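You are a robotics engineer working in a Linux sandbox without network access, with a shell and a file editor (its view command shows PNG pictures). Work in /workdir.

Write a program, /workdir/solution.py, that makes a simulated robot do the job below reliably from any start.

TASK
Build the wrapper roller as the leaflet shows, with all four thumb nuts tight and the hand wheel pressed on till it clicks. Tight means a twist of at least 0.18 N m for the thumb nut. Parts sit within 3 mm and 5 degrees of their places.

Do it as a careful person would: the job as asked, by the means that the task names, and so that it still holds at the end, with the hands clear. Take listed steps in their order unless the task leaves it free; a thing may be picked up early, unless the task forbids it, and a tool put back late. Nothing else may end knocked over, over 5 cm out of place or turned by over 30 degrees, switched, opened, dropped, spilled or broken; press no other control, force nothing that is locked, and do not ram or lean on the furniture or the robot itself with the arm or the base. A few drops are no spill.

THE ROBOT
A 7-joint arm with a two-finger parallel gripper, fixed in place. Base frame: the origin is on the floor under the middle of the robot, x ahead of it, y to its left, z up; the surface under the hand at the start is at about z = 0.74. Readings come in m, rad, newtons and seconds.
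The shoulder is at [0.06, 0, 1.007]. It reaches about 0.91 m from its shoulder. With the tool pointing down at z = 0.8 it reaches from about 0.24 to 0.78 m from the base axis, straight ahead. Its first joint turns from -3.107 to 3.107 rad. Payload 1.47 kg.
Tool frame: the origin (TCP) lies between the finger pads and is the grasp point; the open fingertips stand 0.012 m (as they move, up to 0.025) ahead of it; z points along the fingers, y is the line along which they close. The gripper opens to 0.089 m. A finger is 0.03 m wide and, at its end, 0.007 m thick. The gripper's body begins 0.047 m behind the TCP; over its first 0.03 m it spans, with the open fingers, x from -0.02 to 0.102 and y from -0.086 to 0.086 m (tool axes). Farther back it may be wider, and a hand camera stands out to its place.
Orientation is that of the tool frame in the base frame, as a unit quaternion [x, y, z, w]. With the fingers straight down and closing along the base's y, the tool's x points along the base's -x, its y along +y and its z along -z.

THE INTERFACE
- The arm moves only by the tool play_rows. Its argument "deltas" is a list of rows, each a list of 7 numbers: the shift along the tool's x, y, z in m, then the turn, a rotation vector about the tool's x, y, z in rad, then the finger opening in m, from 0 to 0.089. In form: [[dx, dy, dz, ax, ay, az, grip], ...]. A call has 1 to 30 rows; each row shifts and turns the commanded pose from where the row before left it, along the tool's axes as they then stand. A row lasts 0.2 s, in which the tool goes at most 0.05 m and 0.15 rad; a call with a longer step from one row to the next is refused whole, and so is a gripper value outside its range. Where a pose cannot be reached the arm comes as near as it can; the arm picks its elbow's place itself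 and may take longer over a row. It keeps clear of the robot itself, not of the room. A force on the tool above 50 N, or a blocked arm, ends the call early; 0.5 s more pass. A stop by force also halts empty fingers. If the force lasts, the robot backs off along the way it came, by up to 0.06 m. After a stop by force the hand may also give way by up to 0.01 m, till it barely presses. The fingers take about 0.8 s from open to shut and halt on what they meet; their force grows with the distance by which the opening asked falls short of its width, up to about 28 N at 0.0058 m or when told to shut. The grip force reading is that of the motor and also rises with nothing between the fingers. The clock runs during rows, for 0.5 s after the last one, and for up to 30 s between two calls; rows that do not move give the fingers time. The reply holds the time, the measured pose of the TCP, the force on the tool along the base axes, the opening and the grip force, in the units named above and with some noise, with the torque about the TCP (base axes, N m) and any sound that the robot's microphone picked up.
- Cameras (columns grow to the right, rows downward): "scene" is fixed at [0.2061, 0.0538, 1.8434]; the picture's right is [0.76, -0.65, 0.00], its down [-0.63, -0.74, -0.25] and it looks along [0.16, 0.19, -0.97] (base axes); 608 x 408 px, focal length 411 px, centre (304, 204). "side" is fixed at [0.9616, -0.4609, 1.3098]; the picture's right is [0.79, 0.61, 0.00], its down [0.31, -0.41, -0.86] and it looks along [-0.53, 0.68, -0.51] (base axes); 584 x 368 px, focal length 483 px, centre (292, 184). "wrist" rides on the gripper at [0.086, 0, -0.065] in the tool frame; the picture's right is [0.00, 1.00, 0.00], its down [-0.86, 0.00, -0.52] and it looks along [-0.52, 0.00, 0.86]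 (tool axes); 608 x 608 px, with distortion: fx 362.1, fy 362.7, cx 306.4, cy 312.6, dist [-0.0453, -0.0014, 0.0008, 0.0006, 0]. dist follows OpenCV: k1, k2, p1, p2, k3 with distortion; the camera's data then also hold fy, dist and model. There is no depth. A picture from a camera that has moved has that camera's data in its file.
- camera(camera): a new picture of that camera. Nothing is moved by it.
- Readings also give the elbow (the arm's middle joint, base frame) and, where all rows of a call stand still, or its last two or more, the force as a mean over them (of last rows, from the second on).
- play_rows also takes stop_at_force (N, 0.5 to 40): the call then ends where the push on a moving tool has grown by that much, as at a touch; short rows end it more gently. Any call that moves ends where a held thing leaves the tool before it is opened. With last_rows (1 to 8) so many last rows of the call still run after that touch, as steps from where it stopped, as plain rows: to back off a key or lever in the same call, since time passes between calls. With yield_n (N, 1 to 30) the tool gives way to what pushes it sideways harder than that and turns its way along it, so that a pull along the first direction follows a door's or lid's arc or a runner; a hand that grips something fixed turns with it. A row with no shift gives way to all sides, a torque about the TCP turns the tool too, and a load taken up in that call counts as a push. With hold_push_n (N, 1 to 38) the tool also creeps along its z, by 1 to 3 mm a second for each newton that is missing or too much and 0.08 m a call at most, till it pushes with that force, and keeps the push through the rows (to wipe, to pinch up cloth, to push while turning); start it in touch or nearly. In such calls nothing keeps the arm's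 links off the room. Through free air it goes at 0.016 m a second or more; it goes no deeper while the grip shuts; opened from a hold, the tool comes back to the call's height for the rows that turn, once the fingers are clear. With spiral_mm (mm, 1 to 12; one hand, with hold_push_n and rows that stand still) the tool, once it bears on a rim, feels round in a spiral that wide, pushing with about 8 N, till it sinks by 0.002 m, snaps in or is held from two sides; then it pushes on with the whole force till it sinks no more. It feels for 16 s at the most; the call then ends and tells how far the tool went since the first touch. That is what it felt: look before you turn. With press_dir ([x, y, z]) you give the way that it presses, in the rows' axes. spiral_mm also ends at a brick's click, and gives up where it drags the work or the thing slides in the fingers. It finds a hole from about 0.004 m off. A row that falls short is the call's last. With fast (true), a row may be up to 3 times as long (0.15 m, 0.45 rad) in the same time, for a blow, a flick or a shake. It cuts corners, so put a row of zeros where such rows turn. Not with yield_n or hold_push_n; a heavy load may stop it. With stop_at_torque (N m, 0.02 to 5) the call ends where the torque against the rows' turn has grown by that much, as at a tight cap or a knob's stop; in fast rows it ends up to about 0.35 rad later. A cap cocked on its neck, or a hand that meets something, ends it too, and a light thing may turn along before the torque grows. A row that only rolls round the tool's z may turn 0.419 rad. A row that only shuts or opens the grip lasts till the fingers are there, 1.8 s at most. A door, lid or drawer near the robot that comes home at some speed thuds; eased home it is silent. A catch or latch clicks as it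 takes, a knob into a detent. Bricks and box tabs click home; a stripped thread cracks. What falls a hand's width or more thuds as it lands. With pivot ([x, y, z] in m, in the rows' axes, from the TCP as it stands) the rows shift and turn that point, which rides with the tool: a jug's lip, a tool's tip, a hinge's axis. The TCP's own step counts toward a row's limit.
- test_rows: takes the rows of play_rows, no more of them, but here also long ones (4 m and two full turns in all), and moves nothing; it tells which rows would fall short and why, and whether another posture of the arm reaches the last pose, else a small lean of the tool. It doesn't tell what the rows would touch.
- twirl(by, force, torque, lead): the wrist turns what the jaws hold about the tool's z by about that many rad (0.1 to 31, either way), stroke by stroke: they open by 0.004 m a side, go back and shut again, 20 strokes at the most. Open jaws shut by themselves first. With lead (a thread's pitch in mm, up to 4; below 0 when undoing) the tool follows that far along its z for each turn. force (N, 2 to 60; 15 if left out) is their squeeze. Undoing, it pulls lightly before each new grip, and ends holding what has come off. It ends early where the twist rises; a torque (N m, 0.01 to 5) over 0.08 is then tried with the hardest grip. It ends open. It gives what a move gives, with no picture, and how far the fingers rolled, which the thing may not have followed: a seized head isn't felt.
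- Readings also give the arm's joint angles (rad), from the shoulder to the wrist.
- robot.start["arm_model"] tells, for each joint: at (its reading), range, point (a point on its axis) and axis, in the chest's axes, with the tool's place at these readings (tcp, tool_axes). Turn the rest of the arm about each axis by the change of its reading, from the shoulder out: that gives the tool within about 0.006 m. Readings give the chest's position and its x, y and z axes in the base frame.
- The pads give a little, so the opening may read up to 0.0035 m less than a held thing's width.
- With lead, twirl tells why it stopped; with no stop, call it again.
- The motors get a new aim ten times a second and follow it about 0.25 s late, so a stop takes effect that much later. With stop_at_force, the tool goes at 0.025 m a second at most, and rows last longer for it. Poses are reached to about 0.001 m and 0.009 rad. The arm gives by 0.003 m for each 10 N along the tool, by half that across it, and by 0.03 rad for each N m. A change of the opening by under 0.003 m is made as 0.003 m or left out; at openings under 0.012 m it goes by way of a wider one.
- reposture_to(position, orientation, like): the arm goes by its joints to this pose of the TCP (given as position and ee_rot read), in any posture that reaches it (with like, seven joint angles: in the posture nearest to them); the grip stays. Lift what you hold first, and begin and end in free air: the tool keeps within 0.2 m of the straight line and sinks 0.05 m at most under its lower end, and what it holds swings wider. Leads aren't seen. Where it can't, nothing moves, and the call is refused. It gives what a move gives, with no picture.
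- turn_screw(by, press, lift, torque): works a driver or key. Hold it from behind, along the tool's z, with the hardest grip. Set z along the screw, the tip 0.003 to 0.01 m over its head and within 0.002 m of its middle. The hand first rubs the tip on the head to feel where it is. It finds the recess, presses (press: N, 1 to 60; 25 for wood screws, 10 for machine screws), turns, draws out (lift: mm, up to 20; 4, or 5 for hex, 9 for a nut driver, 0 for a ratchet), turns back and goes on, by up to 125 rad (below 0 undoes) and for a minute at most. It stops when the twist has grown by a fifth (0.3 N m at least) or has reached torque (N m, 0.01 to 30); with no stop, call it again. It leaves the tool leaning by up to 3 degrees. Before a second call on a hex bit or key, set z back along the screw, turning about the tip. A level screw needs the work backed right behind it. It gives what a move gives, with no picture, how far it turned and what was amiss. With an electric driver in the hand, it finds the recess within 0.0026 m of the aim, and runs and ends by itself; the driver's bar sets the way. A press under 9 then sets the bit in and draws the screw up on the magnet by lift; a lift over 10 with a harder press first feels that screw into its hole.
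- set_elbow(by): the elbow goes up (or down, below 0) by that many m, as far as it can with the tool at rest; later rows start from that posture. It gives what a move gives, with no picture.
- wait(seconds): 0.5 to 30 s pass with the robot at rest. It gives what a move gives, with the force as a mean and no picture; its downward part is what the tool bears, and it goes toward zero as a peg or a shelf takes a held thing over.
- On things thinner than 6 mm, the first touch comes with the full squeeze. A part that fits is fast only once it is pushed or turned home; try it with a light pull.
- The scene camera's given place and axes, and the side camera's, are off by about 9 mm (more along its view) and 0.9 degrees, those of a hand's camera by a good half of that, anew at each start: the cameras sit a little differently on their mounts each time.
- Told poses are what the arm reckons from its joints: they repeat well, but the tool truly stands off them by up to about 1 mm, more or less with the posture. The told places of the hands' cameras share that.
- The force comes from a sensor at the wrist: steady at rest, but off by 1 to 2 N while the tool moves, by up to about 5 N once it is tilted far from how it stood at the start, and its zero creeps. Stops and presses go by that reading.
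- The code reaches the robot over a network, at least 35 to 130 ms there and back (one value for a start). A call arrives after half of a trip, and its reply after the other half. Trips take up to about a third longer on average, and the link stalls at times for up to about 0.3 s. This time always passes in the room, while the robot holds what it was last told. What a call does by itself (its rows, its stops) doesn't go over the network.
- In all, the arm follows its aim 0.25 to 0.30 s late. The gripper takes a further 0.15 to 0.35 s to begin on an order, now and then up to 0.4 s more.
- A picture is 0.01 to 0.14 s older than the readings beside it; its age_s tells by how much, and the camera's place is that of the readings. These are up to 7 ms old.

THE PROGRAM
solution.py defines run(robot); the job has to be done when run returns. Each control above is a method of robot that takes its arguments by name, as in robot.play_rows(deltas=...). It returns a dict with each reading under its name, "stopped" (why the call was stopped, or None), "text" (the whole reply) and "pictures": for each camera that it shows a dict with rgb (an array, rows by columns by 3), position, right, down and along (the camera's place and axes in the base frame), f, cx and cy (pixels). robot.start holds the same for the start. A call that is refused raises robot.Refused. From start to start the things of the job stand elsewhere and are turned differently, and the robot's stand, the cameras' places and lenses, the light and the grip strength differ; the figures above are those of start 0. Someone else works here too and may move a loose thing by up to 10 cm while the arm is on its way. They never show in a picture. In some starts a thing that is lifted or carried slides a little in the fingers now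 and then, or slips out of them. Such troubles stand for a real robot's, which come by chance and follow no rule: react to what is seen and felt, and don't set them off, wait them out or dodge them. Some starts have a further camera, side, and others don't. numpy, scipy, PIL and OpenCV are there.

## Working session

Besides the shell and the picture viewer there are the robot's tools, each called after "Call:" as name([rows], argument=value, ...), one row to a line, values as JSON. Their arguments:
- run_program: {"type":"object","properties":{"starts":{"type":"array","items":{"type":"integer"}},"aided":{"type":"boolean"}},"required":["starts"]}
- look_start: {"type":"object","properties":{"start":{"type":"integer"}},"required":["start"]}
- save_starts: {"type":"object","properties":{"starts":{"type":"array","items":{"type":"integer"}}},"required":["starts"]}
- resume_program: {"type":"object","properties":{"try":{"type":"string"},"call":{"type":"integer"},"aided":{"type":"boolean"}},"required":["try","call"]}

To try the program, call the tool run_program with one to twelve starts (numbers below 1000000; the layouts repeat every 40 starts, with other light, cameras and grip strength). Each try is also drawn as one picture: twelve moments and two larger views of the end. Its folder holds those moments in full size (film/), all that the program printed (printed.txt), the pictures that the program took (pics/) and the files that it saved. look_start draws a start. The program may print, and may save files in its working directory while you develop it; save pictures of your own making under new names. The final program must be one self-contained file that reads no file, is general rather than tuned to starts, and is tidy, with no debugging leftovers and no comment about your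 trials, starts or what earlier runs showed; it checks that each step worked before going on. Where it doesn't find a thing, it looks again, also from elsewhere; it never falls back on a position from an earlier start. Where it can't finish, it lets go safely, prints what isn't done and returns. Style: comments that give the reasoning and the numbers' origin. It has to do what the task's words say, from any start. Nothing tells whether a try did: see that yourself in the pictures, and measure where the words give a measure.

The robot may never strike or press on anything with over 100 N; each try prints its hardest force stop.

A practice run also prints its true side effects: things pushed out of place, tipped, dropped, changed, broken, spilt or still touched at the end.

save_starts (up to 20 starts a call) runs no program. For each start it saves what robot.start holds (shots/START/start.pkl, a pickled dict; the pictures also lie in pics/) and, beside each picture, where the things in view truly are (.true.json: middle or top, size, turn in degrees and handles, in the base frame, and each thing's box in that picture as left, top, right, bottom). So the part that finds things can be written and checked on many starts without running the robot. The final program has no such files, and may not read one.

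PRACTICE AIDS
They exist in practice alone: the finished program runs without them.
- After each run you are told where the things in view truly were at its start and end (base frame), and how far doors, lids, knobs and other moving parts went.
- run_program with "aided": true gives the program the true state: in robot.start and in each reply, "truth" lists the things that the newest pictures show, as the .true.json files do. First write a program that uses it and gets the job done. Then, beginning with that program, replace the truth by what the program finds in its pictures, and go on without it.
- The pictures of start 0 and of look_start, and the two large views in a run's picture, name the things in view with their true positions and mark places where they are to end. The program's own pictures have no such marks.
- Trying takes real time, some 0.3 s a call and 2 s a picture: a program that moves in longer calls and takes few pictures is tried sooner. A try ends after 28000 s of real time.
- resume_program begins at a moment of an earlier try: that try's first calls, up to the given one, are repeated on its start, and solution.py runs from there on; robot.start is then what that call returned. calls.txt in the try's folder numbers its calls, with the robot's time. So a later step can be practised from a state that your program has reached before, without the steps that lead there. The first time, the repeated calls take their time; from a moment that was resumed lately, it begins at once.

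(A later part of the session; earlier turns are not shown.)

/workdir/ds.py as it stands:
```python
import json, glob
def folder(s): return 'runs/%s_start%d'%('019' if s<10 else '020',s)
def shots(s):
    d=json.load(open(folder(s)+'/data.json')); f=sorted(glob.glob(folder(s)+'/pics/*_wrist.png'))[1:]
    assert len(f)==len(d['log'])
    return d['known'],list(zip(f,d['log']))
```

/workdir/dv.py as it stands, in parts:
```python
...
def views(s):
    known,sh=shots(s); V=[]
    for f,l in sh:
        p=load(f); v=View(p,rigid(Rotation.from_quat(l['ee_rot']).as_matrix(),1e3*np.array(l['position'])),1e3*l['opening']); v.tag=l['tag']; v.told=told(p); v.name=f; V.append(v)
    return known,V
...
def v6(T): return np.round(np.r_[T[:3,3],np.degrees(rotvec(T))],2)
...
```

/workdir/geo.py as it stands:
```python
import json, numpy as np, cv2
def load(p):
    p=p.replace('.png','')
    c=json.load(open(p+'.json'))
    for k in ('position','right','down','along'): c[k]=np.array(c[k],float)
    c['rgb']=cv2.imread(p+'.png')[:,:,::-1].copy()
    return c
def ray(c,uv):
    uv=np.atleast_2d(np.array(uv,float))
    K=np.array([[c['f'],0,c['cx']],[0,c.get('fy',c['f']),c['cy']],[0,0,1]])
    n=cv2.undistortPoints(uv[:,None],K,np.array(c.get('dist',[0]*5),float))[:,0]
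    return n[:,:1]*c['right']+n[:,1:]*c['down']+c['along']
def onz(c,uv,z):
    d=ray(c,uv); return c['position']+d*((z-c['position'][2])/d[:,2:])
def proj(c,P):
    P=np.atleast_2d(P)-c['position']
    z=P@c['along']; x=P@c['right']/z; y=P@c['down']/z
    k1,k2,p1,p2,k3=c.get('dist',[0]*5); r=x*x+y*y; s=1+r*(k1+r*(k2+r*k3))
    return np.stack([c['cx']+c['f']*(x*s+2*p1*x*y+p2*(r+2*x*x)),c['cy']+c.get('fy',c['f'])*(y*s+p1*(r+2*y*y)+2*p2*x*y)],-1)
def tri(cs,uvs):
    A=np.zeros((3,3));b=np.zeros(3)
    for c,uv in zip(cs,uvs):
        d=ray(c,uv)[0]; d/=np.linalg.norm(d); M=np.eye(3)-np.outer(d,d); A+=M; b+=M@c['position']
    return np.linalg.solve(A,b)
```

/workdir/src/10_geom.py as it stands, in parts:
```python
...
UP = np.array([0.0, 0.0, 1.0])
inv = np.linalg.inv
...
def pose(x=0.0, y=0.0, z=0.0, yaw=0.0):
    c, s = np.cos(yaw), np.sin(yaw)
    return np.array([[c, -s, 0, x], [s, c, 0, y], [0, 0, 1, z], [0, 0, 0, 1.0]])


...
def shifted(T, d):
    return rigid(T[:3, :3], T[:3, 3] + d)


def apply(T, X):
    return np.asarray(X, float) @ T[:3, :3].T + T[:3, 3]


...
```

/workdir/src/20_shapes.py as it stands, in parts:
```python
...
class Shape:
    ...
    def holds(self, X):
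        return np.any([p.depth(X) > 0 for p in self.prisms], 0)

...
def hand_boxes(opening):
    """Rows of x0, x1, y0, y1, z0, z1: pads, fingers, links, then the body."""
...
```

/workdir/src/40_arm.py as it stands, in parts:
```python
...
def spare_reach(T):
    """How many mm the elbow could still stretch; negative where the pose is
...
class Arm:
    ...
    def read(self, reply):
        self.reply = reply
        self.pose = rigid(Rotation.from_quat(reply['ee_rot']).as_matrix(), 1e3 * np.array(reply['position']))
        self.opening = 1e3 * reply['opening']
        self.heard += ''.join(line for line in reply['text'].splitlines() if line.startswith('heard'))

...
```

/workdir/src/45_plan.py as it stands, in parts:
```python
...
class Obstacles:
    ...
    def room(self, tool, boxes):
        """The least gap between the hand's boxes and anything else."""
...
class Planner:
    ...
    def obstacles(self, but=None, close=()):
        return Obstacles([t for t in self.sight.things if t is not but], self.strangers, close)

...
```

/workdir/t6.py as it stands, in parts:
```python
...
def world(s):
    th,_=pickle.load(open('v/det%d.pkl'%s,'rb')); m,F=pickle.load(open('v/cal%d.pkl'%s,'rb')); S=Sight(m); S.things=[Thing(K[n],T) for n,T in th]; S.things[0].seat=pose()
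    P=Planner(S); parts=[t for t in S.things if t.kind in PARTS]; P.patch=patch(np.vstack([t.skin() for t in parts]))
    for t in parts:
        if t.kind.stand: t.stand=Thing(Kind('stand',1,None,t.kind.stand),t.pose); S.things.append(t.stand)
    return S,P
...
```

```bash
cd /workdir; cat src/40_arm.py src/45_plan.py; cat t6.py; cat dv.py
```

```text
# --------------------------------------------------------------------------
# The arm
# --------------------------------------------------------------------------

# Link sizes, as they follow from the joints' places in the arm's model.
SHOULDER = np.array([60.0, 0.0, 1007.0])
UPPER_ARM, FOREARM = 297.7, 351.2
FOREARM_CRANK = 0.223               # the forearm's own axis against its chord
WRIST_BACK, WRIST_ASIDE = 247.0, 76.0   # the sixth joint, seen from the TCP
ROLL_LIMIT = 2.9                    # the last joint ends at 3.05 rad


def polar(T):
    """A tool pose as azimuth, radius, height, lean (2) and roll. Straight
    lines in these swing round the robot and never cross the wrist's stop."""
    d = T[:3, 3] - SHOULDER
    azimuth = np.arctan2(d[1], d[0])
    local = pose(yaw=-azimuth) @ T
    axis = np.cross(-UP, local[:3, 2])
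    lean = axis / max(norm(axis), 1e-9) * np.arccos(np.clip(-local[2, 2], -1, 1))
    return np.array([azimuth, norm(d[:2]), T[2, 3], *lean[:2], yaw_of(spin(-lean) @ local)])


def from_polar(p):
    azimuth, radius, z, lean_x, lean_y, roll = p
    turned = spin([lean_x, lean_y, 0]) @ downward([0, 0, 0], roll + np.pi)
    return pose(*SHOULDER[:2], 0, azimuth) @ shifted(turned, [radius, 0, z])


def spare_reach(T):
    """How many mm the elbow could still stretch; negative where the pose is
    out of reach, folds the wrist too far or lies beyond the wrist's roll."""
    z = T[:3, 2]
    d = T[:3, 3] - WRIST_BACK * z - SHOULDER
    across = d - (d @ z) * z
    wrist = d - WRIST_ASIDE * across / norm(across)
    span = norm(wrist)
    bend = np.arccos(min(1.0, (span ** 2 + FOREARM ** 2 - UPPER_ARM ** 2) / (2 * span * FOREARM)))
    pitch = np.arcsin(wrist[2] / span) - bend - FOREARM_CRANK
    forearm = np.r_[np.cos(pitch) * wrist[:2] / norm(wrist[:2]), np.sin(pitch)]
    roll = np.arctan2(forearm @ T[:3, 1], forearm @ T[:3, 0])
    plain_roll = polar(T)[5]
    if max(abs(roll), abs(plain_roll)) > ROLL_LIMIT or abs(roll - plain_roll) > 1.2:
        return -1e3
    if forearm @ z > 0.97 or norm(wrist[:2]) < 175:
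        return -1e3
    return UPPER_ARM + FOREARM - span


def within_reach(T):
    """The pose, leant outward about the TCP as far as its reach needs."""
    p = polar(T)
    for _ in range(25):
        if not -500 < spare_reach(from_polar(p)) < 8:
            break
        p[4] -= 0.02
    return from_polar(p)


def arc(a, b):
    """Row-sized steps from one polar pose to another, all within reach."""
    d = b - a
    length = norm([d[0] * max(a[1], b[1]), d[1], d[2]])
    n = int(np.ceil(max(length / 38, (abs(d[0] + d[5]) + norm(d[3:5])) / 0.13)))
    return [within_reach(from_polar(a + d * (i + 1) / n)) for i in range(n)]


def swing(start, goal, height, radius=1e3):
    """The way between two poses at a height, drawn in to `radius` meanwhile."""
    a, b = polar(start), polar(goal)
    a[2], b[2] = max(a[2], height), max(b[2], height)
    drawn_in = [np.r_[p[0], min(p[1], radius), p[2:]] for p in (a, b)]
    corners = [a] + drawn_in + [b]
    return [within_reach(from_polar(a))] + [T for p, q in zip(corners, corners[1:]) for T in arc(p, q)]


class Setback(Exception):
    """A step did not work; the program looks again and tries anew."""


class Arm:
    """Moves the tool by rows. Rows add up on the commanded pose, so that is
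    kept here (`aim`) beside the measured one (`pose`)."""

    def __init__(self, robot):
        self.robot = robot
        self.heard = ''
        self.read(robot.start)
        self.aim, self.grip = self.pose, WIDEST

    def read(self, reply):
        self.reply = reply
        self.pose = rigid(Rotation.from_quat(reply['ee_rot']).as_matrix(), 1e3 * np.array(reply['position']))
        self.opening = 1e3 * reply['opening']
        self.heard += ''.join(line for line in reply['text'].splitlines() if line.startswith('heard'))

    def play(self, rows, **options):
        """True if the rows ran to their end."""
        self.read(self.robot.play_rows(deltas=np.array(rows, float).tolist(), **options))
        ended = not self.reply['stopped']
        if not ended or 'hold_push_n' in options or norm(self.pose[:3, 3] - self.aim[:3, 3]) > 8:
            self.aim = self.pose
        return ended

    def feel(self, *goals, step=40.0, **options):
        """Straight lines through the goals; False if something stops the tool.
        Rows stay under the 50 mm and 0.15 rad that are allowed."""
        rows, aims, last = [], [], self.aim
        for goal in goals:
            n = int(max(norm(goal[:3, 3] - last[:3, 3]) / step, norm(rotvec(inv(last) @ goal)) / 0.14)) + 1
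            for T in [between(last, goal, (i + 1) / n) for i in range(n)]:
                d = inv(last) @ T
                rows.append([*d[:3, 3] / 1e3, *rotvec(d), self.grip / 1e3])
                aims.append(T)
                last = T
        for i in range(0, len(rows), 30):
            self.aim = aims[i:i + 30][-1]
            if not self.play(rows[i:i + 30], **options):
                return False
        return True

    def move(self, *goals, **options):
        if not self.feel(*goals, **options):
            raise Setback(f"a move was stopped: {self.reply['stopped']}")

    def settle(self, goal):
        """Brings the measured pose onto the goal, which a plain move misses by up to 1 mm."""
        for _ in range(3):
            error = inv(self.pose) @ goal
            if norm(error[:3, 3]) < 0.35 and norm(rotvec(error)) < 0.005:
                break
            self.aim = self.pose
            self.move(goal, stop_at_force=8)
        self.aim = self.pose

    def travel(self, way, goal):
        """Up to the way's start, along it and down to the goal."""
        way = arc(polar(self.aim), polar(way[0])) + way[1:]
        for i in range(0, len(way), 18):
            self.move(*way[i:i + 18])
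            self.raise_elbow()
        # A few mrad of error in `aim` grow to mm over a swing; take most of that back.
        self.aim = between(self.aim, self.pose, 0.7)
        self.move(*arc(polar(self.aim), polar(goal))[:-1], goal)

    def raise_elbow(self):
        """Rows let the elbow wander sideways, which eats into the wrist's roll."""
        q = [float(angle) for angle in self.reply['joint angles']]
        if abs(q[2]) > 0.25:
            q[0], q[2], q[4], q[6] = float(polar(self.aim)[0]), 0.0, 0.0, float(-polar(self.aim)[5])
            with contextlib.suppress(self.robot.Refused):
                self.read(self.robot.reposture_to(
                    position=(self.aim[:3, 3] / 1e3).tolist(), like=q,
                    orientation=Rotation.from_matrix(self.aim[:3, :3]).as_quat().tolist()))

    def fingers(self, opening):
        if min(opening, WIDEST) != self.grip:
            self.grip = min(opening, WIDEST)
            self.play([[0, 0, 0, 0, 0, 0, self.grip / 1e3]])

    def spiral(self, direction):
        """Feels round for the hole while pressing along a direction of the room."""
        self.play([[0, 0, 0, 0, 0, 0, self.grip / 1e3]] * 3, hold_push_n=10, spiral_mm=3,
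                  press_dir=(direction @ self.pose[:3, :3]).tolist())

    def twirl(self, angle, torque):
        """Screws down by an angle; True if the twist reached the torque."""
        self.read(self.robot.twirl(by=angle, torque=torque, lead=1.0))
        self.aim, self.grip = self.pose, self.opening
        return 'torque asked' in str(self.reply['stopped'])


# --------------------------------------------------------------------------
# Planning: which hold, which way, which view
# --------------------------------------------------------------------------

AMPLE = 12.0            # more room than this brings nothing
SPARE_REACH = 6.0       # nearer to full stretch the arm gets sluggish
GAPE = 12.0             # the fingers open this much wider than what they take


class Obstacles:
    """Points that the hand keeps away from. Near the things that it works
    on (`close`), whose place is known best, 6 mm less will do."""

    def __init__(self, things, strangers, close=()):
        skins = [t.skin() for t in things]
        self.points = np.vstack(skins + [strangers])
        slack = [6.0 if t in close else -4.0 if t.kind is LEAFLET else 0.0 for t in things]
        self.slack = np.repeat(slack + [3.0], [len(X) for X in skins + [strangers]])

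    def room(self, tool, boxes):
        """The least gap between the hand's boxes and anything else."""
        P = apply(inv(tool), self.points)
        low, high = boxes[:, 0::2], boxes[:, 1::2]
        near = ((P > low.min(0) - 25) & (P < high.max(0) + 25)).all(1)
        gaps = np.maximum(low - P[near, None], P[near, None] - high).max(2).min(1) + self.slack[near]
        lowest = tool[2, 3] + np.minimum(low * tool[2, :3], high * tool[2, :3]).sum(1).min()
        return min(gaps.min(initial=25), 2 * (lowest - TABLE))

    def merit(self, tools, boxes, need):
        """The room at the tightest of some poses; None if it or the reach falls short."""
        least = AMPLE
        if min(map(spare_reach, tools)) < SPARE_REACH:
            return None
        for tool in tools:
            least = min(least, self.room(tool, boxes))
            if least < need:
                return None
        return least


def best(options):
    """Of pairs of merit and choice, the best that has a merit; else None."""
    return max((o for o in options if o[0] is not None), key=lambda o: o[0], default=None)


def best_turn(kind, T, hold, way, boxes, obstacles, need):
    """The merit of the best among a part's like poses, and the tool's pose for it."""
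    options = []
    for turn, cost in kind.alike:
        tool = T @ turn @ hold.tool
        merit = obstacles.merit(way(tool), boxes, need)
        if merit is not None:
            # Other things being equal, keep the wrist in the middle of its roll.
            options.append((merit - cost - 0.3 * abs(polar(tool)[5]), tool))
    return best(options)


def pick_way(tool):
    return [tool, shifted(tool, 25 * UP), tool @ pose(z=-35)]


class Plan:
    """Take the thing with the tool at `grasp`, and bring it to `goal`: a pose
    in the frame's axes, or on the table for a stop on the way."""

    def __init__(self, thing, hold, grasp, release, frame=None):
        self.thing, self.hold, self.final = thing, hold, frame is not None
        self.in_hand = inv(grasp) @ thing.pose
        self.goal = (inv(frame) if self.final else np.eye(4)) @ release @ self.in_hand


class Planner:
    def __init__(self, sight):
        self.sight = sight
        self.strangers = np.zeros((0, 3))
        self.patch = None           # where the parts were laid out: surely table

    def obstacles(self, but=None, close=()):
        return Obstacles([t for t in self.sight.things if t is not but], self.strangers, close)

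    def grasps(self, thing, need):
        """For each hold that can take the thing where it lies: merit, hold and tool pose."""
        around = self.obstacles(close=[thing, thing.stand])
        for hold in thing.kind.holds:
            found = best_turn(thing.kind, thing.pose, hold, pick_way, hand_boxes(hold.width + GAPE), around, need)
            if found:
                yield found[0] - hold.cost, hold, found[1]

    def direct(self, thing, frame, seat, need):
        """The best plan that brings the thing to its seat in one go."""
        built = self.obstacles(thing, [t for t in self.sight.things if t.seat is not None])
        entry = frame.pose[:3, :3] @ thing.kind.entry
        options = []
        for merit, hold, grasp in self.grasps(thing, need):
            found = best_turn(thing.kind, frame.pose @ seat, hold,
                              lambda tool: [shifted(tool, share * entry) for share in (0, 0.3, 0.6, 1)],
                              hand_boxes(hold.width + 1), built, 5.5)
            if found:
                options.append((merit + found[0], Plan(thing, hold, grasp, found[1], frame.pose)))
        return (best(options) or [None, None])[1]

    def spots(self, thing, avoid):
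        """Free places on the table within easy reach, the roomiest first."""
        X = np.stack(np.meshgrid(steps(-300, 800, 15), steps(-700, 700, 15), [TABLE]), -1).reshape(-1, 3)
        radius = norm(X[:, :2] - SHOULDER[:2], axis=1)
        X = X[(self.patch.depth(X) > thing.shape.radius - 15) & (radius > 380) & (radius < 660)]
        points = np.vstack([self.obstacles(thing).points, avoid])
        gaps = cKDTree(points[:, :2]).query(X[:, :2])[0] - norm(thing.shape.corners[:, :2], axis=1).max()
        order = np.argsort(norm(X - thing.pose[:3, 3], axis=1) / 30 - gaps.clip(None, 45))
        return X[order[gaps[order] > 5]]

    def relay(self, thing, need, avoid=np.zeros((0, 3))):
        """A plan that sets the thing down upright where it is easy to take."""
        around, upright = self.obstacles(thing), thing.kind.stance
        spots = self.spots(thing, avoid)[:60:4]
        for _, hold, grasp in sorted(self.grasps(thing, need), key=lambda g: -g[0]):
            for spot in spots:
                options = []
                for yaw in steps(0, 2 * np.pi, 0.3)[:-1]:
                    rest = pose(*spot, yaw) @ upright
                    release = rest @ inv(thing.pose) @ grasp
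                    again = best_turn(thing.kind, rest, thing.kind.holds[0], pick_way,
                                      hand_boxes(thing.kind.holds[0].width + GAPE), around, 5)
                    merit = again and around.merit(pick_way(release), hand_boxes(hold.width + GAPE), 5)
                    if merit:
                        options.append((merit + again[0] - abs(polar(release)[5] - polar(grasp)[5]), release))
                    if merit and thing.kind is NUT:
                        break
                if options:
                    return Plan(thing, hold, grasp, best(options)[1])
        return None

    def route(self, start, goal, opening, load=None):
        """The lowest swing that keeps the hand and its load clear of everything."""
        around, boxes = self.obstacles(load), hand_boxes(opening)
        if load:
            corners = apply(inv(start) @ load.pose, load.shape.corners)
            boxes = np.vstack([boxes, np.c_[corners.min(0), corners.max(0)].ravel()])
        options = []
        for height, radius in itertools.product(steps(max(start[2, 3], goal[2, 3]), 1150, 20), (1e3, 560)):
            way = swing(start, goal, height, radius)
            room = min(around.room(between(A, B, share), boxes)
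                       for A, B in zip(way, way[1:] + way[-1:]) for share in (0, 0.5))
            if room > 18:
                return way
            options.append((room - height / 50, way))
        return best(options)[1]

    def eyes(self, target, distance, tilts, headings):
        """Poses within reach and clear of everything from which the camera looks at a point."""
        around, boxes, mount = self.obstacles(), hand_boxes(WIDEST), self.sight.mount
        azimuth = np.arctan2(target[1], target[0] - SHOULDER[0])
        for heading, tilt in itertools.product(np.radians(headings), np.radians(tilts)):
            tool = downward([0, 0, 0], azimuth + heading, tilt)
            tool = shifted(tool, target - apply(tool @ mount, [0, 0, distance]))
            if spare_reach(tool) > 10 and around.room(tool, boxes) > 15:
                yield tool
from dv import *
K={k.name:k for k in PARTS+[FRAME,LEAFLET]}
def world(s):
    th,_=pickle.load(open('v/det%d.pkl'%s,'rb')); m,F=pickle.load(open('v/cal%d.pkl'%s,'rb')); S=Sight(m); S.things=[Thing(K[n],T) for n,T in th]; S.things[0].seat=pose()
    P=Planner(S); parts=[t for t in S.things if t.kind in PARTS]; P.patch=patch(np.vstack([t.skin() for t in parts]))
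    for t in parts:
        if t.kind.stand: t.stand=Thing(Kind('stand',1,None,t.kind.stand),t.pose); S.things.append(t.stand)
    return S,P
if __name__=='__main__':
  for s in map(int,sys.argv[1:]):
    S,P=world(s); f=S.things[0]; t0=time.time(); out=[]
    if s==17: f.pose=shifted(f.pose,-36*f.pose[:3,1])
    for k,seat in STEPS:
        c=[t for t in S.things if t.kind is k and t.seat is None]
        if not c: continue
        t=c[0]; tag=''
        for hop in range(2):
            p=P.direct(t,f,seat,5) or (hop==0 and P.relay(t,5)) or P.direct(t,f,seat,1.5) or P.relay(t,1.5)
            if not p: tag+='NONE'; break
            tag+='%s%d/%.0f'%('D' if p.final else 'R',k.holds.index(p.hold),np.degrees(np.arccos(-(t.pose@inv(p.in_hand))[2,2].clip(-1,1))))
            if p.final: break
            t.pose=p.goal
        t.seat=seat; t.pose=f.pose@seat; out.append(k.name[:3]+':'+tag.replace('D0/0','.'))
    print(s,'%.0fs'%(time.time()-t0),' '.join(out),flush=True)
"dev helpers on the recorded surveys"
import time, json, pickle, glob, sys
exec(''.join(open(f).read() for f in sorted(glob.glob('/workdir/src/[0-9]*.py'))))
from ds import *
from geo import load
from mont import montage
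D=np.radians
def told(p): return rigid(Rotation.from_matrix(np.c_[p['right'],p['down'],p['along']]).as_matrix(),1e3*p['position'])
def views(s):
    known,sh=shots(s); V=[]
    for f,l in sh:
        p=load(f); v=View(p,rigid(Rotation.from_quat(l['ee_rot']).as_matrix(),1e3*np.array(l['position'])),1e3*l['opening']); v.tag=l['tag']; v.told=told(p); v.name=f; V.append(v)
    return known,V
def truth(known,name):
    out=[]
    for k in known:
        if name.split()[-1] in k['name'] and name.split()[0] in k['name']:
            c=1e3*np.array(k['centre']); T=pose(c[0],c[1],740,D(k['yaw']))
            T=T@{'frame':pose(10,-8.5),'drive roller':pose(-7.5,0,21),'upper roller':pose(3.5,0,21),'gear guard':pose(-5.7)}.get(name,pose())
            out.append(T)
    return out
def overlay(S,v,things,size=None,pad=15,r=10):
    im=v.rgb[:,:,::-1].astype(np.uint8).copy(); uv=np.vstack([v.pixels(S.edges(t,v)[1]) for t in things]+[np.zeros((0,2))])
    if size and len(uv):
        lo=uv.min(0)-pad; hi=uv.max(0)+pad; c=(lo+hi)/2; sc=size/(hi-lo).max()
        A=np.array([[sc,0,size/2-sc*c[0]],[0,sc,size/2-sc*c[1]]]); im=cv2.warpAffine(im,A,(size,size),flags=cv2.INTER_CUBIC); uv=uv@A[:,:2].T+A[:,2]
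    elif size: im=cv2.resize(im,(size,size))
    for p in uv: cv2.circle(im,(int(p[0]*16),int(p[1]*16)),r,(0,255,0),-1,cv2.LINE_AA,4)
    return im
def fmt(T): return '(%.1f %.1f %.1f %.1f)'%(*T[:3,3],np.degrees(yaw_of(T)))
def v6(T): return np.round(np.r_[T[:3,3],np.degrees(rotvec(T))],2)
np.set_printoptions(suppress=True,linewidth=170)
```

```bash
cd /workdir; kill -- -$(cat /tmp/bash_jobs.1000/64a645c59a97/pid); cat src/x_mech.py src/x_common.py src/x_arm0.py; ls; ls runs; cat solution.py | tail -60
```

```text
def run(robot):
    F=pose(513.6,198.9,740,D(-44.97)); x=X(robot,F); a=x.a
    for hd in (-90,):
        T=F@pose(85,-28.5,126)@downward([0,0,7+tip_length(26)],D(hd+12))
        a.move(shifted(T,20*UP)); a.move(T,step=10,stop_at_force=4); x.say('down'); a.fingers(0); x.say('shut')
        for sg,n in ((1,14),(-1,26),(1,26)):
          for i in range(n):
            a.move(a.aim@spin([0,0,.02*sg])); print(sg,i,'%.1f'%np.degrees(wrap(yaw_of(a.pose)-yaw_of(T))),'%.2f'%a.reply['ft_torque'][2],'%.1f'%a.opening,end=' | ' if i%4<3 else '\n')
        a.fingers(36)
    a.move(shifted(a.aim,30*UP)); x.shot(); x.shot('side')

D=np.radians
class X:
    def __init__(s,robot,F): s.r=robot; s.a=Arm(robot); s.F=F; s.a.grip=min(89,s.a.opening)
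    def say(s,t):
        a=s.a;F=s.F;r=a.reply; p=apply(inv(F),a.pose[:3,3])
        std=('time','position','ee_rot','wrist_force','mean force','ft_torque','opening','grasp_force','joint','elbow','chest')
        ex=[l.replace('the force on the tool changed by as much as was asked','TOUCH').split('; the commanded')[0] for l in r['text'].split('\n') if not l.startswith(std)]
        print('%-12s t%.0f'%(t,r['time']),np.round(p,1).tolist(),'F',np.round(F[:3,:3].T@a.force,1).tolist(),'T',np.round(F[:3,:3].T@r['ft_torque'],2).tolist(),'o%.1f g%.0f'%(a.opening,r['grasp_force']),' | '.join(ex))
    def shot(s,c='wrist'): s.r.camera(camera=c)
    def travel(s,T,z=985):
        a=s.a; high=lambda T,z: shifted(T,UP*(z-T[2,3]))
        a.move(high(a.aim,max(z,a.aim[2,3])))
        H=high(T,z)
        for i in range(10):
            if a.solve(H) is None: H=shifted(H,-10*UP)
        a.jump(H)
    def best(s,P,grasps):
        c=[(abs(q[6]),i) for i,G in enumerate(grasps) for q in [s.a.solve(P@G)] if q is not None]
        return grasps[min(c)[1]]
    def pick(s,name,P,G,o,z=985):
        a=s.a; T=P@G; s.travel(T,z); a.fingers(o); a.move(shifted(T,45*UP)); s.shot(); a.move(T,step=10,stop_at_force=8); s.say(name+' down'); a.fingers(0); s.say('shut'); a.move(shifted(T,30*UP),step=10); s.shot()
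    def lower(s,name,T,hover,force=8,z=985):
        a=s.a; s.travel(T,z); a.move(shifted(T,hover*UP)); s.say(name+' hover'); s.shot(); s.shot('side')
        a.move(shifted(T,-4*UP),step=5,stop_at_force=force); s.say('down'); print('   above seat %.1f'%(a.pose[2,3]-T[2,3]))
    def place(s,name,T,hover,o,force=8,z=985):
        a=s.a; s.lower(name,T,hover,force,z)
        if a.pose[2,3]-T[2,3]>3:
            a.play([[0,0,0,0,0,0,0]]*3,hold_push_n=10,spiral_mm=3); s.say('spiral'); print('   above seat %.1f'%(a.pose[2,3]-T[2,3]))
            a.move(shifted(a.aim,UP*(T[2,3]-4-a.aim[2,3])),step=5,stop_at_force=force); s.say('down'); print('   above seat %.1f'%(a.pose[2,3]-T[2,3]))
        s.shot('side'); a.fingers(o); s.say('open'); a.move(shifted(a.aim,hover*UP),step=15); s.shot()


def tip_length(opening):
    return 12 + np.sqrt(55 ** 2 - (35.465 - (89 - opening) / 2) ** 2) - 42.04


class Arm:
    def __init__(self, robot):
        self.robot = robot
        self.read(robot.start)
        self.aim = self.pose
        self.grip = 89.0
        model = robot.start['arm_model']
        self.model = {k: np.array(model[k], float) for k in ('at', 'range', 'point', 'axis', 'tcp', 'tool_axes')}
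        self.chest = 1e3 * np.array(robot.start['chest position'])

    def read(self, reply):
        self.reply = reply
        self.pose = rigid(Rotation.from_quat(reply['ee_rot']).as_matrix(), 1e3 * np.array(reply['position']))
        self.opening = 1e3 * reply['opening']
        self.force = np.array(reply['wrist_force'])
        self.joints = np.array(reply['joint angles'])

    def play(self, rows, **options):
        self.read(self.robot.play_rows(deltas=[[float(x) for x in row] for row in rows], **options))
        if self.reply['stopped'] or norm(self.pose[:3, 3] - self.aim[:3, 3]) > 8 or 'hold_push_n' in options:
            self.aim = self.pose
        return not self.reply['stopped']

    def move(self, *goals, step=40.0, turn=0.13, **options):
        rows, aims, last = [], [], self.aim
        for goal in goals:
            n = int(max(norm(goal[:3, 3] - last[:3, 3]) / step, norm(rotvec(inv(last) @ goal)) / turn)) + 1
            for T in [between(last, goal, (i + 1) / n) for i in range(n)]:
                d = inv(last) @ T
                rows.append([*d[:3, 3] / 1e3, *rotvec(d), self.grip / 1e3])
                aims.append(T)
                last = T
        for i in range(0, len(rows), 30):
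            self.aim = aims[i:i + 30][-1]
            if not self.play(rows[i:i + 30], **options):
                return False
        return True

    def fingers(self, opening):
        self.grip = opening
        self.play([[0, 0, 0, 0, 0, 0, opening / 1e3]])

    def forward(self, q):
        m = self.model
        T, axes, points = np.eye(4), [], []
        for axis, point, angle in zip(m['axis'], 1e3 * m['point'], q - m['at']):
            axes.append(T[:3, :3] @ axis)
            points.append(apply(T, point))
            T = T @ spin(axis / norm(axis) * angle, point)
        T = T @ rigid(m['tool_axes'].T, 1e3 * m['tcp'])
        jacobian = np.vstack([np.cross(axes, T[:3, 3] - points).T / 1e3, np.transpose(axes)])
        return shifted(T, self.chest), jacobian

    def solve(self, T):
        low, high = self.model['range'].T
        azimuth = np.arctan2(T[1, 3], T[0, 3] - 60)
        q = np.array([azimuth, 0.2, 0, 1.4, 0, 1.2, wrap(azimuth - yaw_of(T))])
        for _ in range(40):
            now, J = self.forward(q)
            error = np.r_[(T[:3, 3] - now[:3, 3]) / 1e3, rotvec(T @ inv(now)), -q[2]]
            if abs(error).max() < 3e-4:
                q[6] = wrap(q[6])
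                return q if abs(q[6]) < 3.0 else None
            J = np.vstack([J, np.eye(7)[2]])
            dq = np.linalg.solve(J.T @ J + 1e-4 * np.eye(7), J.T @ error)
            q = q + dq * min(1, 0.3 / abs(dq).max())
            q[:6] = np.clip(q[:6], low[:6] + 0.03, high[:6] - 0.03)

    def jump(self, T):
        q = self.solve(T)
        self.read(self.robot.reposture_to(position=(T[:3, 3] / 1e3).tolist(), like=q.tolist(),
                                          orientation=Rotation.from_matrix(T[:3, :3]).as_quat().tolist()))
        self.aim = T
base.py
cal.pkl
ds.py
dv.py
geo.py
lst.py
m_frame.py
m_parts.py
mfit.py
mont.py
pf.pkl
pf2.pkl
pics
runs
shots
solution.py
src
start0
t.py
t2.py
t3.py
t4.py
t5.py
t6.py
v
002_start0
003_start0
004_start5
005_start0
006_start0
007_start0
008_start0
009_start0
010_start0
011_start0
012_start0
013_start0
014_start0
015_start0
016_start0
016_start1
017_start0
017_start1
018_start1
019_start0
019_start1
019_start2
019_start3
019_start4
019_start5
019_start6
019_start7
019_start8
019_start9
020_start10
020_start11
020_start12
020_start13
020_start14
020_start15
020_start16
020_start17
020_start18
020_start19
                return False
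        # A few mrad of error in `aim` grow to mm over a swing; take most of that back.
        self.aim = between(self.aim, self.pose, 0.7)
        return self.move(*arc(over_end, end)[:-1], goal)

    def raise_elbow(self):
        """Rows let the elbow wander sideways, which eats into the wrist's roll."""
        q = list(self.reply['joint angles'])
        if abs(q[2]) > 0.25:
            q[0], q[2], q[4], q[6] = polar(self.aim)[0], 0.0, 0.0, -polar(self.aim)[5]
            try:
                self.read(self.robot.reposture_to(
                    position=(self.aim[:3, 3] / 1e3).tolist(), like=[float(x) for x in q],
                    orientation=Rotation.from_matrix(self.aim[:3, :3]).as_quat().tolist()))
            except self.robot.Refused:
                print('refused reposture')
        return not self.reply['stopped']

    def fingers(self, opening):
        self.grip = min(opening, WIDEST)
        self.play([[0, 0, 0, 0, 0, 0, self.grip / 1e3]])
WIDEST=89
import json
CAMERA=np.array([86,0,-65.]); ALONG=np.array([-0.5167,0,0.8561])
def run(robot):
    a=Arm(robot); known=[]; log=[]
    def shot(tag,cam='wrist'):
        r=robot.camera(camera=cam)
        for t in r['truth']:
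            if not any(k['name']==t['name'] and norm(np.subtract(k['centre'],t['centre']))<.004 for k in known): known.append(t)
        log.append(dict(tag=tag,cam=cam,position=a.reply['position'],ee_rot=a.reply['ee_rot'],opening=a.reply['opening'],truth=r['truth']))
    def go(T):
        if spare_reach(T)<8: return False
        if not a.travel(T,min(960,T[2,3]+40)): print('stopped',a.reply['stopped'])
        e=inv(T)@a.pose
        if norm(e[:3,3])>2.5 or norm(rotvec(e))>.015 or abs(a.reply['joint angles'][2])>.45: print('off',np.round(e[:3,3],1),np.round(rotvec(e),3),a.reply['joint angles'])
        return True
    def eye(target,dist,heading,tilt):
        T=downward([0,0,0],heading,tilt); return shifted(T,target-T[:3,:3]@(CAMERA+ALONG*dist))
    def ring(r,azs,tilt):
        for az in azs:
            if go(eye(np.array([60+r*np.cos(az),r*np.sin(az),1140]),0,az+np.pi,D(tilt))): shot('survey')
            else: print('no survey',r,az)
    ring(420,D([100,66,32,-2,-36,-70]),-22)
    f=[k for k in known if 'frame' in k['name']][0]; az=np.arctan2(f['centre'][1],f['centre'][0]-.06)
    ring(600,az+D([-42,-18,6,30,54]),-26)
    f=[k for k in known if 'frame' in k['name']][0]; F=pose(*np.array(f['centre'][:2])*1e3,740,D(f['yaw']))@pose(10,-8.5)
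    az=np.arctan2(F[1,3],F[0,3]-60)
    for h,tilt,d in ((30,0,260),(80,-20,230),(130,10,250),(180,-25,220),(230,10,250),(280,-20,230),(330,10,260)):
        for t in (tilt,tilt-10,tilt+10,tilt-20,tilt+20):
            if go(eye(F[:3,3]+60*UP,d,az+D(h),D(t))): shot('frame'); break
        else: print('no frame view',h)
    for k in list(known):
        if not any(n in k['name'] for n in ('bearing','yoke','nut','guard','feed','hand wheel','drive roller','upper roller')): continue
        c=np.array(k['centre'])*1e3; az=np.arctan2(c[1],c[0]-60)
        for t in (0,-10,-20,-30):
            T=eye(c,200,az+np.pi+D(np.random.uniform(-40,40)),D(t)); T=shifted(T,UP*max(0,900-T[2,3]))
            if go(T): shot(k['name']); break
    json.dump(dict(known=known,log=log),open('data.json','w')); print(len(known))
D=np.radians
```

View /workdir/start0/pics/000_side.png

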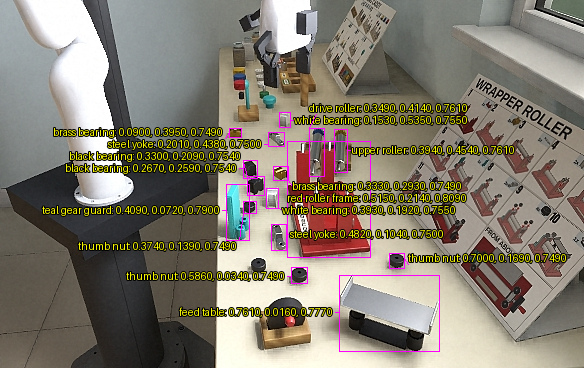

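```bash
cd /workdir; export OMP_NUM_THREADS=1 OPENBLAS_NUM_THREADS=1; cat > t7.py <<'EOF'
from t6 import *
S,P=world(0); f=S.things[0]
for i,h in enumerate(BRASS.holds[:6]): print(i,h.width,h.cost,h.point)
t=[t for t in S.things if t.kind is BRASS][0]
built=P.obstacles(t,[f])
for h in BRASS.holds[:5]:
  for turn,_ in BRASS.alike:
    tool=f.pose@STEPS[0][1]@turn@h.tool
    print(np.round(apply(inv(f.pose),tool[:3,3]),1), [round(built.room(shifted(tool,s*84*UP),hand_boxes(h.width+1)),1) for s in (0,.05,.1,.3,.6,1)], round(spare_reach(tool)), [round(built.room(tool,b[None]),1) for b in hand_boxes(h.width+1)])
EOF
python3 t7.py; grep -n "brass" runs/00[5-7]_start0/printed.txt | head -30
```

```text
0 20.8 0.0 [ 3.5         0.         18.98217893]
1 20.8 0.72 [ 3.5         0.         18.98217893]
2 20.8 0.72 [ 3.5         0.         18.98217893]
3 20.8 1.44 [ 3.5         0.         18.98217893]
4 20.8 1.44 [ 3.5         0.         18.98217893]
5 31.6 2.0 [ 0.          0.         18.57801755]
[-85.    3.5  75. ] [np.float64(5.0), np.float64(7.5), np.float64(7.5), np.float64(9.9), np.float64(9.9), np.float64(14.9)] -1000 [np.float64(9.9), np.float64(9.9), np.float64(12.9), np.float64(12.9), np.float64(9.9), np.float64(9.9), np.float64(12.9), np.float64(12.9), np.float64(7.5), np.float64(8.0), np.float64(5.0), np.float64(25.0), np.float64(25.0), np.float64(25.0)]
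[-85.   -3.5  75. ] [np.float64(5.0), np.float64(7.5), np.float64(7.5), np.float64(9.9), np.float64(9.9), np.float64(14.9)] 249 [np.float64(9.9), np.float64(9.9), np.float64(12.9), np.float64(12.9), np.float64(9.9), np.float64(9.9), np.float64(12.9), np.float64(12.9), np.float64(7.5), np.float64(8.0), np.float64(5.0), np.float64(25.0), np.float64(25.0), np.float64(25.0)]
[-85.    5.5  74.5] [np.float64(-0.2), np.float64(-0.2), np.float64(-0.3), np.float64(9.9), np.float64(9.9), np.float64(14.6)] -1000 [np.float64(9.9), np.float64(9.9), np.float64(12.9), np.float64(12.9), np.float64(9.9), np.float64(9.9), np.float64(12.9), np.float64(12.9), np.float64(-0.2), np.float64(5.2), np.float64(8.0), np.float64(25.0), np.float64(25.0), np.float64(25.0)]
[-85.   -5.5  74.5] [np.float64(-0.2), np.float64(-0.2), np.float64(-0.3), np.float64(9.9), np.float64(9.9), np.float64(14.6)] 277 [np.float64(9.9), np.float64(9.9), np.float64(12.9), np.float64(12.9), np.float64(9.9), np.float64(9.9), np.float64(12.9), np.float64(12.9), np.float64(-0.2), np.float64(5.2), np.float64(8.0), np.float64(25.0), np.float64(25.0), np.float64(25.0)]
[-85.    1.5  75.2] [np.float64(-0.2), np.float64(-0.2), np.float64(-0.3), np.float64(9.9), np.float64(9.9), np.float64(14.6)] -1000 [np.float64(9.9), np.float64(9.9), np.float64(12.9), np.float64(12.9), np.float64(9.9), np.float64(9.9), np.float64(12.9), np.float64(12.9), np.float64(-0.2), np.float64(5.2), np.float64(7.2), np.float64(25.0), np.float64(25.0), np.float64(25.0)]
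[-85.   -1.5  75.2] [np.float64(-0.2), np.float64(-0.2), np.float64(-0.3), np.float64(9.9), np.float64(9.9), np.float64(14.6)] 221 [np.float64(9.9), np.float64(9.9), np.float64(12.9), np.float64(12.9), np.float64(9.9), np.float64(9.9), np.float64(12.9), np.float64(12.9), np.float64(-0.2), np.float64(5.2), np.float64(7.2), np.float64(25.0), np.float64(25.0), np.float64(25.0)]
[-85.    7.4  73.8] [np.float64(-2.4), np.float64(-1.6), np.float64(-1.4), np.float64(9.9), np.float64(9.9), np.float64(14.3)] -1000 [np.float64(9.9), np.float64(9.9), np.float64(12.9), np.float64(12.9), np.float64(9.9), np.float64(9.9), np.float64(12.9), np.float64(12.9), np.float64(-2.4), np.float64(3.3), np.float64(12.0), np.float64(22.7), np.float64(23.3), np.float64(25.0)]
[-85.   -7.4  73.8] [np.float64(-2.4), np.float64(-1.6), np.float64(-1.4), np.float64(9.9), np.float64(9.9), np.float64(14.3)] 304 [np.float64(9.9), np.float64(9.9), np.float64(12.9), np.float64(12.9), np.float64(9.9), np.float64(9.9), np.float64(12.9), np.float64(12.9), np.float64(-2.4), np.float64(3.3), np.float64(12.0), np.float64(22.7), np.float64(23.3), np.float64(25.0)]
[-85.   -0.5  75.3] [np.float64(-2.4), np.float64(-1.6), np.float64(-1.4), np.float64(9.9), np.float64(9.9), np.float64(13.9)] -1000 [np.float64(9.9), np.float64(9.9), np.float64(12.9), np.float64(12.9), np.float64(9.9), np.float64(9.9), np.float64(12.9), np.float64(12.9), np.float64(-2.4), np.float64(3.3), np.float64(14.1), np.float64(25.0), np.float64(23.3), np.float64(25.0)]
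[-85.    0.5  75.3] [np.float64(-2.4), np.float64(-1.6), np.float64(-1.4), np.float64(9.9), np.float64(9.9), np.float64(13.9)] 193 [np.float64(9.9), np.float64(9.9), np.float64(12.9), np.float64(12.9), np.float64(9.9), np.float64(9.9), np.float64(12.9), np.float64(12.9), np.float64(-2.4), np.float64(3.3), np.float64(14.1), np.float64(25.0), np.float64(23.3), np.float64(25.0)]
runs/007_start0/printed.txt:1:brass down       t12 [-193.7  -65.    33.3] F [ 0.1 -0.2  0. ] T [ 0.04 -0.   -0.01] o35.6   []
runs/007_start0/printed.txt:3:brass hover      t20 [-8.490e+01 -1.000e-01  1.647e+02] F [ 0.1 -0.1 -0.4] T [0.02 0.01 0.  ] o20.8   []
runs/007_start0/printed.txt:26:brass down       t42 [-438.1 -163.8   34.1] F [-0.  -0.3  0.2] T [ 0.04 -0.01  0.  ] o35.6   []
runs/007_start0/printed.txt:28:brass hover      t52 [ 84.8   0.3 164. ] F [-0.1 -0.2 -0.5] T [ 0.03 -0.01  0.  ] o20.8   []
```

```bash
cd /workdir; export OMP_NUM_THREADS=1 OPENBLAS_NUM_THREADS=1; cat > t7.py <<'EOF'
from t6 import *
known,V=views(3)
m0=inv(V[0].tool)@V[0].told
for v in V[::3]: print(v6(inv(m0)@inv(v.tool)@v.told),end=' ')
print(); print(open(V[0].name.replace('.png','.json')).read()[:600])
S,P=world(0); f=S.things[0]
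for k,seat in STEPS[:-2]:
    c=[t for t in S.things if t.kind is k and t.seat is None]
    if c: c[0].seat=seat; c[0].pose=f.pose@seat
for K_,seat in ((FEED,STEPS[-2][1]),(WHEEL,STEPS[-1][1])):
  t=[t for t in S.things if t.kind is K_][0]
  built=P.obstacles(t,[x for x in S.things if x.seat is not None]); around=P.obstacles(close=[t,t.stand])
  for i,h in list(enumerate(K_.holds))[:18]:
    tool=f.pose@seat@h.tool
    print(i,h.cost,np.round(apply(inv(f.pose),tool[:3,3]),1), [float(round(built.room(tool,b[None]),1)) for b in hand_boxes(h.width+1)],round(around.room(t.pose@h.tool,hand_boxes(h.width+12)),1),round(spare_reach(t.pose@h.tool)))
EOF
python3 t7.py; grep -h -i "twirl\|stroke" runs/01[0-5]_start0/printed.txt | cut -c1-330 | head -20; ls v | head -80 | tr '\n' ' '
```

```text
[ 0. -0.  0.  0. -0.  0.] [-1.48  0.4  -0.04 -0.19  0.01  0.06] [-1.28  0.11  0.12 -0.19 -0.09 -0.02] [-0.27  0.15  0.22 -0.11 -0.08 -0.02] [-1.67  0.94  0.21 -0.2   0.15 -0.04] [-0.    0.59 -0.49  0.05  0.07 -0.01] [-0.17  0.15 -0.31  0.01 -0.01  0.02] [-0.8   0.5  -0.7   0.04  0.1   0.02] [-0.37  0.43  0.    0.    0.02 -0.05] [-0.94  0.56 -0.06 -0.11 -0.01 -0.03] [-0.14  0.59  0.01 -0.03  0.01 -0.04] 
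{"position": [-0.012, 0.4153, 1.1395], "right": [0.9848, 0.174, -0.0025], "down": [0.1722, -0.9722, 0.1587], "along": [0.0251, -0.1566, -0.9873], "f": 362.1, "cx": 306.4, "cy": 312.6, "fy": 362.7, "dist": [-0.0453, -0.0014, 0.0008, 0.0006, 0], "model": "radial", "age_s": 0.022}
0 0.0 [-0.  52.6 85.8] [25.0, 25.0, 25.0, 25.0, 10.4, 6.4, 5.6, 19.0, 25.0, 25.0, 9.2, 1.3, 25.0, 25.0] 12.3 -1000
1 0.72 [ 1.6 52.6 85.7] [25.0, 25.0, 25.0, 25.0, 10.4, 6.4, 4.9, 16.0, 25.0, 25.0, 15.3, 1.3, 18.6, 25.0] 12.3 -1000
2 0.72 [-1.6 52.6 85.7] [25.0, 25.0, 25.0, 25.0, 10.4, 6.4, 4.9, 16.0, 25.0, 25.0, 4.3, 1.3, 24.0, 25.0] 12.3 -1000
3 1.44 [ 3.2 52.6 85.5] [25.0, 25.0, 25.0, 25.0, 9.9, 6.4, 3.5, 13.1, 25.0, 25.0, 22.3, 8.9, 10.9, 25.0] 12.3 -1000
4 1.44 [-3.2 52.6 85.5] [25.0, 25.0, 25.0, 25.0, 9.9, 6.4, 3.5, 13.1, 25.0, 25.0, 1.5, 2.8, 14.6, 25.0] 12.3 -1000
5 2.4 [ 5.2 52.6 84.9] [25.0, 25.0, 25.0, 25.0, 9.9, 6.4, 1.7, 9.4, 21.3, 23.2, 25.0, 21.1, 1.2, 25.0] 12.3 -1000
6 2.4 [-5.2 52.6 84.9] [25.0, 25.0, 25.0, 25.0, 9.9, 6.4, 1.7, 9.4, 20.3, 16.2, 1.3, 4.1, 5.7, 25.0] 12.3 -1000
7 3.0 [30.  52.6 85.8] [25.0, 25.0, 25.0, 25.0, 10.4, 6.4, 5.6, 19.0, 25.0, 24.7, 25.0, 8.0, 25.0, 25.0] 12.3 -1000
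8 3.36 [ 7.2 52.6 84. ] [25.0, 25.0, 25.0, 25.0, 9.9, 6.4, 0.4, 5.1, 17.1, 9.0, 25.0, 25.0, -8.5, 25.0] 12.3 -1000
9 3.36 [-7.2 52.6 84. ] [25.0, 25.0, 25.0, 25.0, 9.9, 6.4, 0.4, 5.1, 15.1, 2.0, 1.3, 7.8, -2.9, 25.0] 12.3 -1000
10 3.7199999999999998 [31.6 52.6 85.7] [25.0, 25.0, 25.0, 25.0, 10.4, 6.4, 5.1, 15.9, 19.2, 16.2, 25.0, 12.8, 20.1, 25.0] 12.3 -1000
11 3.7199999999999998 [28.4 52.6 85.7] [25.0, 25.0, 25.0, 25.0, 10.4, 6.4, 5.0, 15.8, 25.0, 25.0, 25.0, 3.6, 25.0, 25.0] 12.3 -1000
12 4.32 [ 9.  52.6 82.9] [25.0, 25.0, 25.0, 25.0, 9.9, 6.4, -0.9, 1.5, 12.9, -5.7, 25.0, 25.0, -15.6, 25.0] 12.3 -1000
13 4.32 [-9.  52.6 82.9] [25.0, 25.0, 25.0, 25.0, 9.9, 6.4, -0.9, 1.5, 11.6, -12.7, 1.8, 9.1, -11.3, 25.0] 12.3 -1000
14 4.4399999999999995 [33.2 52.6 85.5] [25.0, 25.0, 25.0, 25.0, 9.9, 6.4, 3.2, 11.3, 10.6, 7.3, 25.0, 19.3, 14.3, 25.0] 12.3 -1000
15 4.4399999999999995 [26.8 52.6 85.5] [25.0, 25.0, 25.0, 25.0, 9.9, 6.4, 3.3, 13.0, 25.0, 25.0, 18.9, 1.3, 25.0, 25.0] 12.3 -1000
16 5.3999999999999995 [10.8 52.6 81.3] [25.0, 25.0, 25.0, 25.0, 9.9, 6.4, -0.7, -4.7, 8.8, -16.4, 25.0, 25.0, -18.1, 25.0] 12.3 -1000
17 5.3999999999999995 [-10.8  52.6  81.3] [25.0, 25.0, 25.0, 25.0, 9.9, 6.4, -0.7, -4.7, 5.7, -16.5, 2.6, 9.5, -18.1, 25.0] 9.9 -1000
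0 1.0 [116.    0.   70.7] [15.0, 14.0, 14.0, 5.5, 15.0, 14.0, 14.0, 5.5, 1.3, -6.3, 0.7, 24.0, 11.7, 25.0] 4.9 139
1 1.0 [116.    0.   70.7] [15.0, 14.0, 14.0, 5.5, 15.0, 14.0, 14.0, 5.5, 6.7, 0.7, 25.0, 25.0, 11.7, 25.0] 4.9 139
2 1.72 [117.4  -0.   70.6] [13.9, 14.0, 16.6, 13.0, 13.9, 14.0, 16.6, 13.0, 5.6, 2.6, 3.8, 22.2, 14.0, 25.0] 3.7 116
3 1.72 [114.6   0.   70.6] [13.7, 10.6, 9.6, -0.1, 13.7, 10.6, 9.6, -0.1, -2.5, -10.2, 4.3, 12.6, 7.6, 25.0] 6.2 161
4 1.72 [114.6   0.   70.6] [13.7, 10.6, 9.6, -0.1, 13.7, 10.6, 9.6, -0.1, 0.9, -9.1, 25.0, 25.0, 7.6, 25.0] 6.2 161
5 1.72 [117.4  -0.   70.6] [13.9, 14.0, 16.6, 13.0, 13.9, 14.0, 16.6, 13.0, 12.0, 9.0, 25.0, 25.0, 14.0, 25.0] 3.7 116
6 2.0 [120.    0.   70.7] [18.5, 18.0, 18.0, 8.9, 18.5, 18.0, 18.0, 8.9, 5.3, -2.3, 0.7, 24.0, 11.7, 25.0] 4.9 136
7 2.0 [120.    0.   70.7] [18.5, 18.0, 18.0, 8.9, 18.5, 18.0, 18.0, 8.9, 7.9, 4.7, 25.0, 25.0, 11.7, 25.0] 4.9 136
8 2.44 [118.8   0.   70.4] [12.7, 14.8, 19.0, 19.0, 12.7, 14.8, 19.0, 19.0, 12.3, 10.1, 4.7, 14.4, 17.4, 25.0] 3.0 92
9 2.44 [113.2   0.   70.4] [13.1, 8.0, 5.9, -3.8, 13.1, 8.0, 5.9, -3.8, -2.9, -12.7, 9.8, 2.2, 4.5, 25.0] 7.4 183
10 2.44 [113.2   0.   70.4] [13.1, 8.0, 5.9, -3.8, 13.1, 8.0, 5.9, -3.8, -2.5, -11.5, 25.0, 25.0, 4.5, 25.0] 7.4 183
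11 2.44 [118.8   0.   70.4] [12.7, 14.8, 19.0, 19.0, 12.7, 14.8, 19.0, 19.0, 17.9, 17.1, 25.0, 22.0, 17.4, 25.0] 3.0 92
12 2.7199999999999998 [121.4  -0.   70.6] [17.5, 18.0, 20.1, 17.0, 17.5, 18.0, 20.1, 17.0, 9.0, 6.2, 4.2, 18.2, 14.5, 25.0] 4.1 112
13 2.7199999999999998 [118.6  -0.   70.6] [17.6, 14.6, 13.0, 2.0, 17.6, 14.6, 13.0, 2.0, -1.9, -10.3, 0.8, 12.7, 7.1, 25.0] 5.8 158
14 2.7199999999999998 [118.6  -0.   70.6] [17.6, 14.6, 13.0, 2.0, 17.6, 14.6, 13.0, 2.0, 4.4, -5.1, 25.0, 25.0, 7.1, 25.0] 5.8 158
15 2.7199999999999998 [121.4  -0.   70.6] [17.5, 18.0, 20.1, 17.0, 17.5, 18.0, 20.1, 17.0, 16.0, 13.0, 25.0, 25.0, 14.5, 25.0] 4.1 112
16 3.4 [120.7   0.   69.9] [12.4, 14.8, 21.5, 21.5, 12.4, 14.8, 21.5, 21.5, 19.0, 20.2, 4.9, 7.9, 23.3, 25.0] 2.8 60
17 3.4 [111.3  -0.   69.9] [13.0, 5.2, 1.9, -4.0, 13.0, 5.2, 1.9, -4.0, -2.9, -16.5, 7.8, -8.2, 2.1, 25.0] 9.4 208
twirl        t371 [85.3, -28.3, 170.8] F [0.1, -0.2, -0.1] T [0.02, 0.01, -0.01] o39.3 g0 fingers rolled: 6.283 | strokes: 3
twirl        t442 [85.3, -28.9, 165.8] F [0.2, -0.1, 0.0] T [0.01, 0.04, -0.02] o39.3 g0 fingers rolled: 18.85 | strokes: 7
twirl        t511 [85.5, -28.5, 165.1] F [-0.2, -0.1, -0.3] T [0.01, -0.03, -0.02] o39.3 g0 fingers rolled: 13.648 | strokes: 7 | stopped: the twist at the wrist rose to the torque asked for
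strokes: 7
twirl 0.25   t527 [85.3, -27.8, 164.4] F [0.0, 0.0, -0.1] T [0.01, -0.01, -0.01] o40.4 g0 fingers rolled: 0.209 | strokes: 2 | stopped: the twist at the wrist rose to the torque asked for
twirl 0.30   t542 [85.1, -28.5, 164.2] F [0.1, -0.1, -0.2] T [0.02, 0.02, -0.03] o40.4 g0 fingers rolled: 0.017 | strokes: 2 | stopped: the twist at the wrist rose to the torque asked for
twirl 0.40   t561 [85.3, -28.8, 164.2] F [-0.0, -0.1, -0.1] T [0.02, -0.01, -0.02] o40.4 g0 fingers rolled: 2.007 | strokes: 3
twirl 0.50   t575 [85.8, -29.0, 163.8] F [0.0, 0.0, 0.0] T [0.01, -0.01, -0.01] o39.6 g0 fingers rolled: 2.007 | strokes: 2
twirl 0.70   t588 [84.8, -28.5, 163.6] F [-0.1, -0.1, -0.1] T [0.04, -0.04, -0.02] o39.6 g0 fingers rolled: 2.007 | strokes: 2
twirl 1.00   t600 [85.3, -28.8, 163.5] F [0.1, 0.1, -0.2] T [-0.0, -0.01, -0.01] o39.6 g0 fingers rolled: 2.007 | strokes: 2
a.png b.png black.png brass.png cal0.pkl cal1.pkl cal10.pkl cal11.pkl cal12.pkl cal13.pkl cal14.pkl cal15.pkl cal16.pkl cal17.pkl cal18.pkl cal19.pkl cal2.pkl cal3.pkl cal4.pkl cal5.pkl cal6.pkl cal7.pkl cal8.pkl cal9.pkl det0.pkl det1.pkl det10.pkl det11.pkl det12.pkl det13.pkl det14.pkl det15.pkl det16.pkl det17.pkl det18.pkl det19.pkl det2.pkl det3.pkl det4.pkl det5.pkl det6.pkl det7.pkl det8.pkl det9.pkl drive.png guard.png nut.png o1.txt o2.txt table.png table0.png upper.png wheel.png white.png yoke.png 
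```

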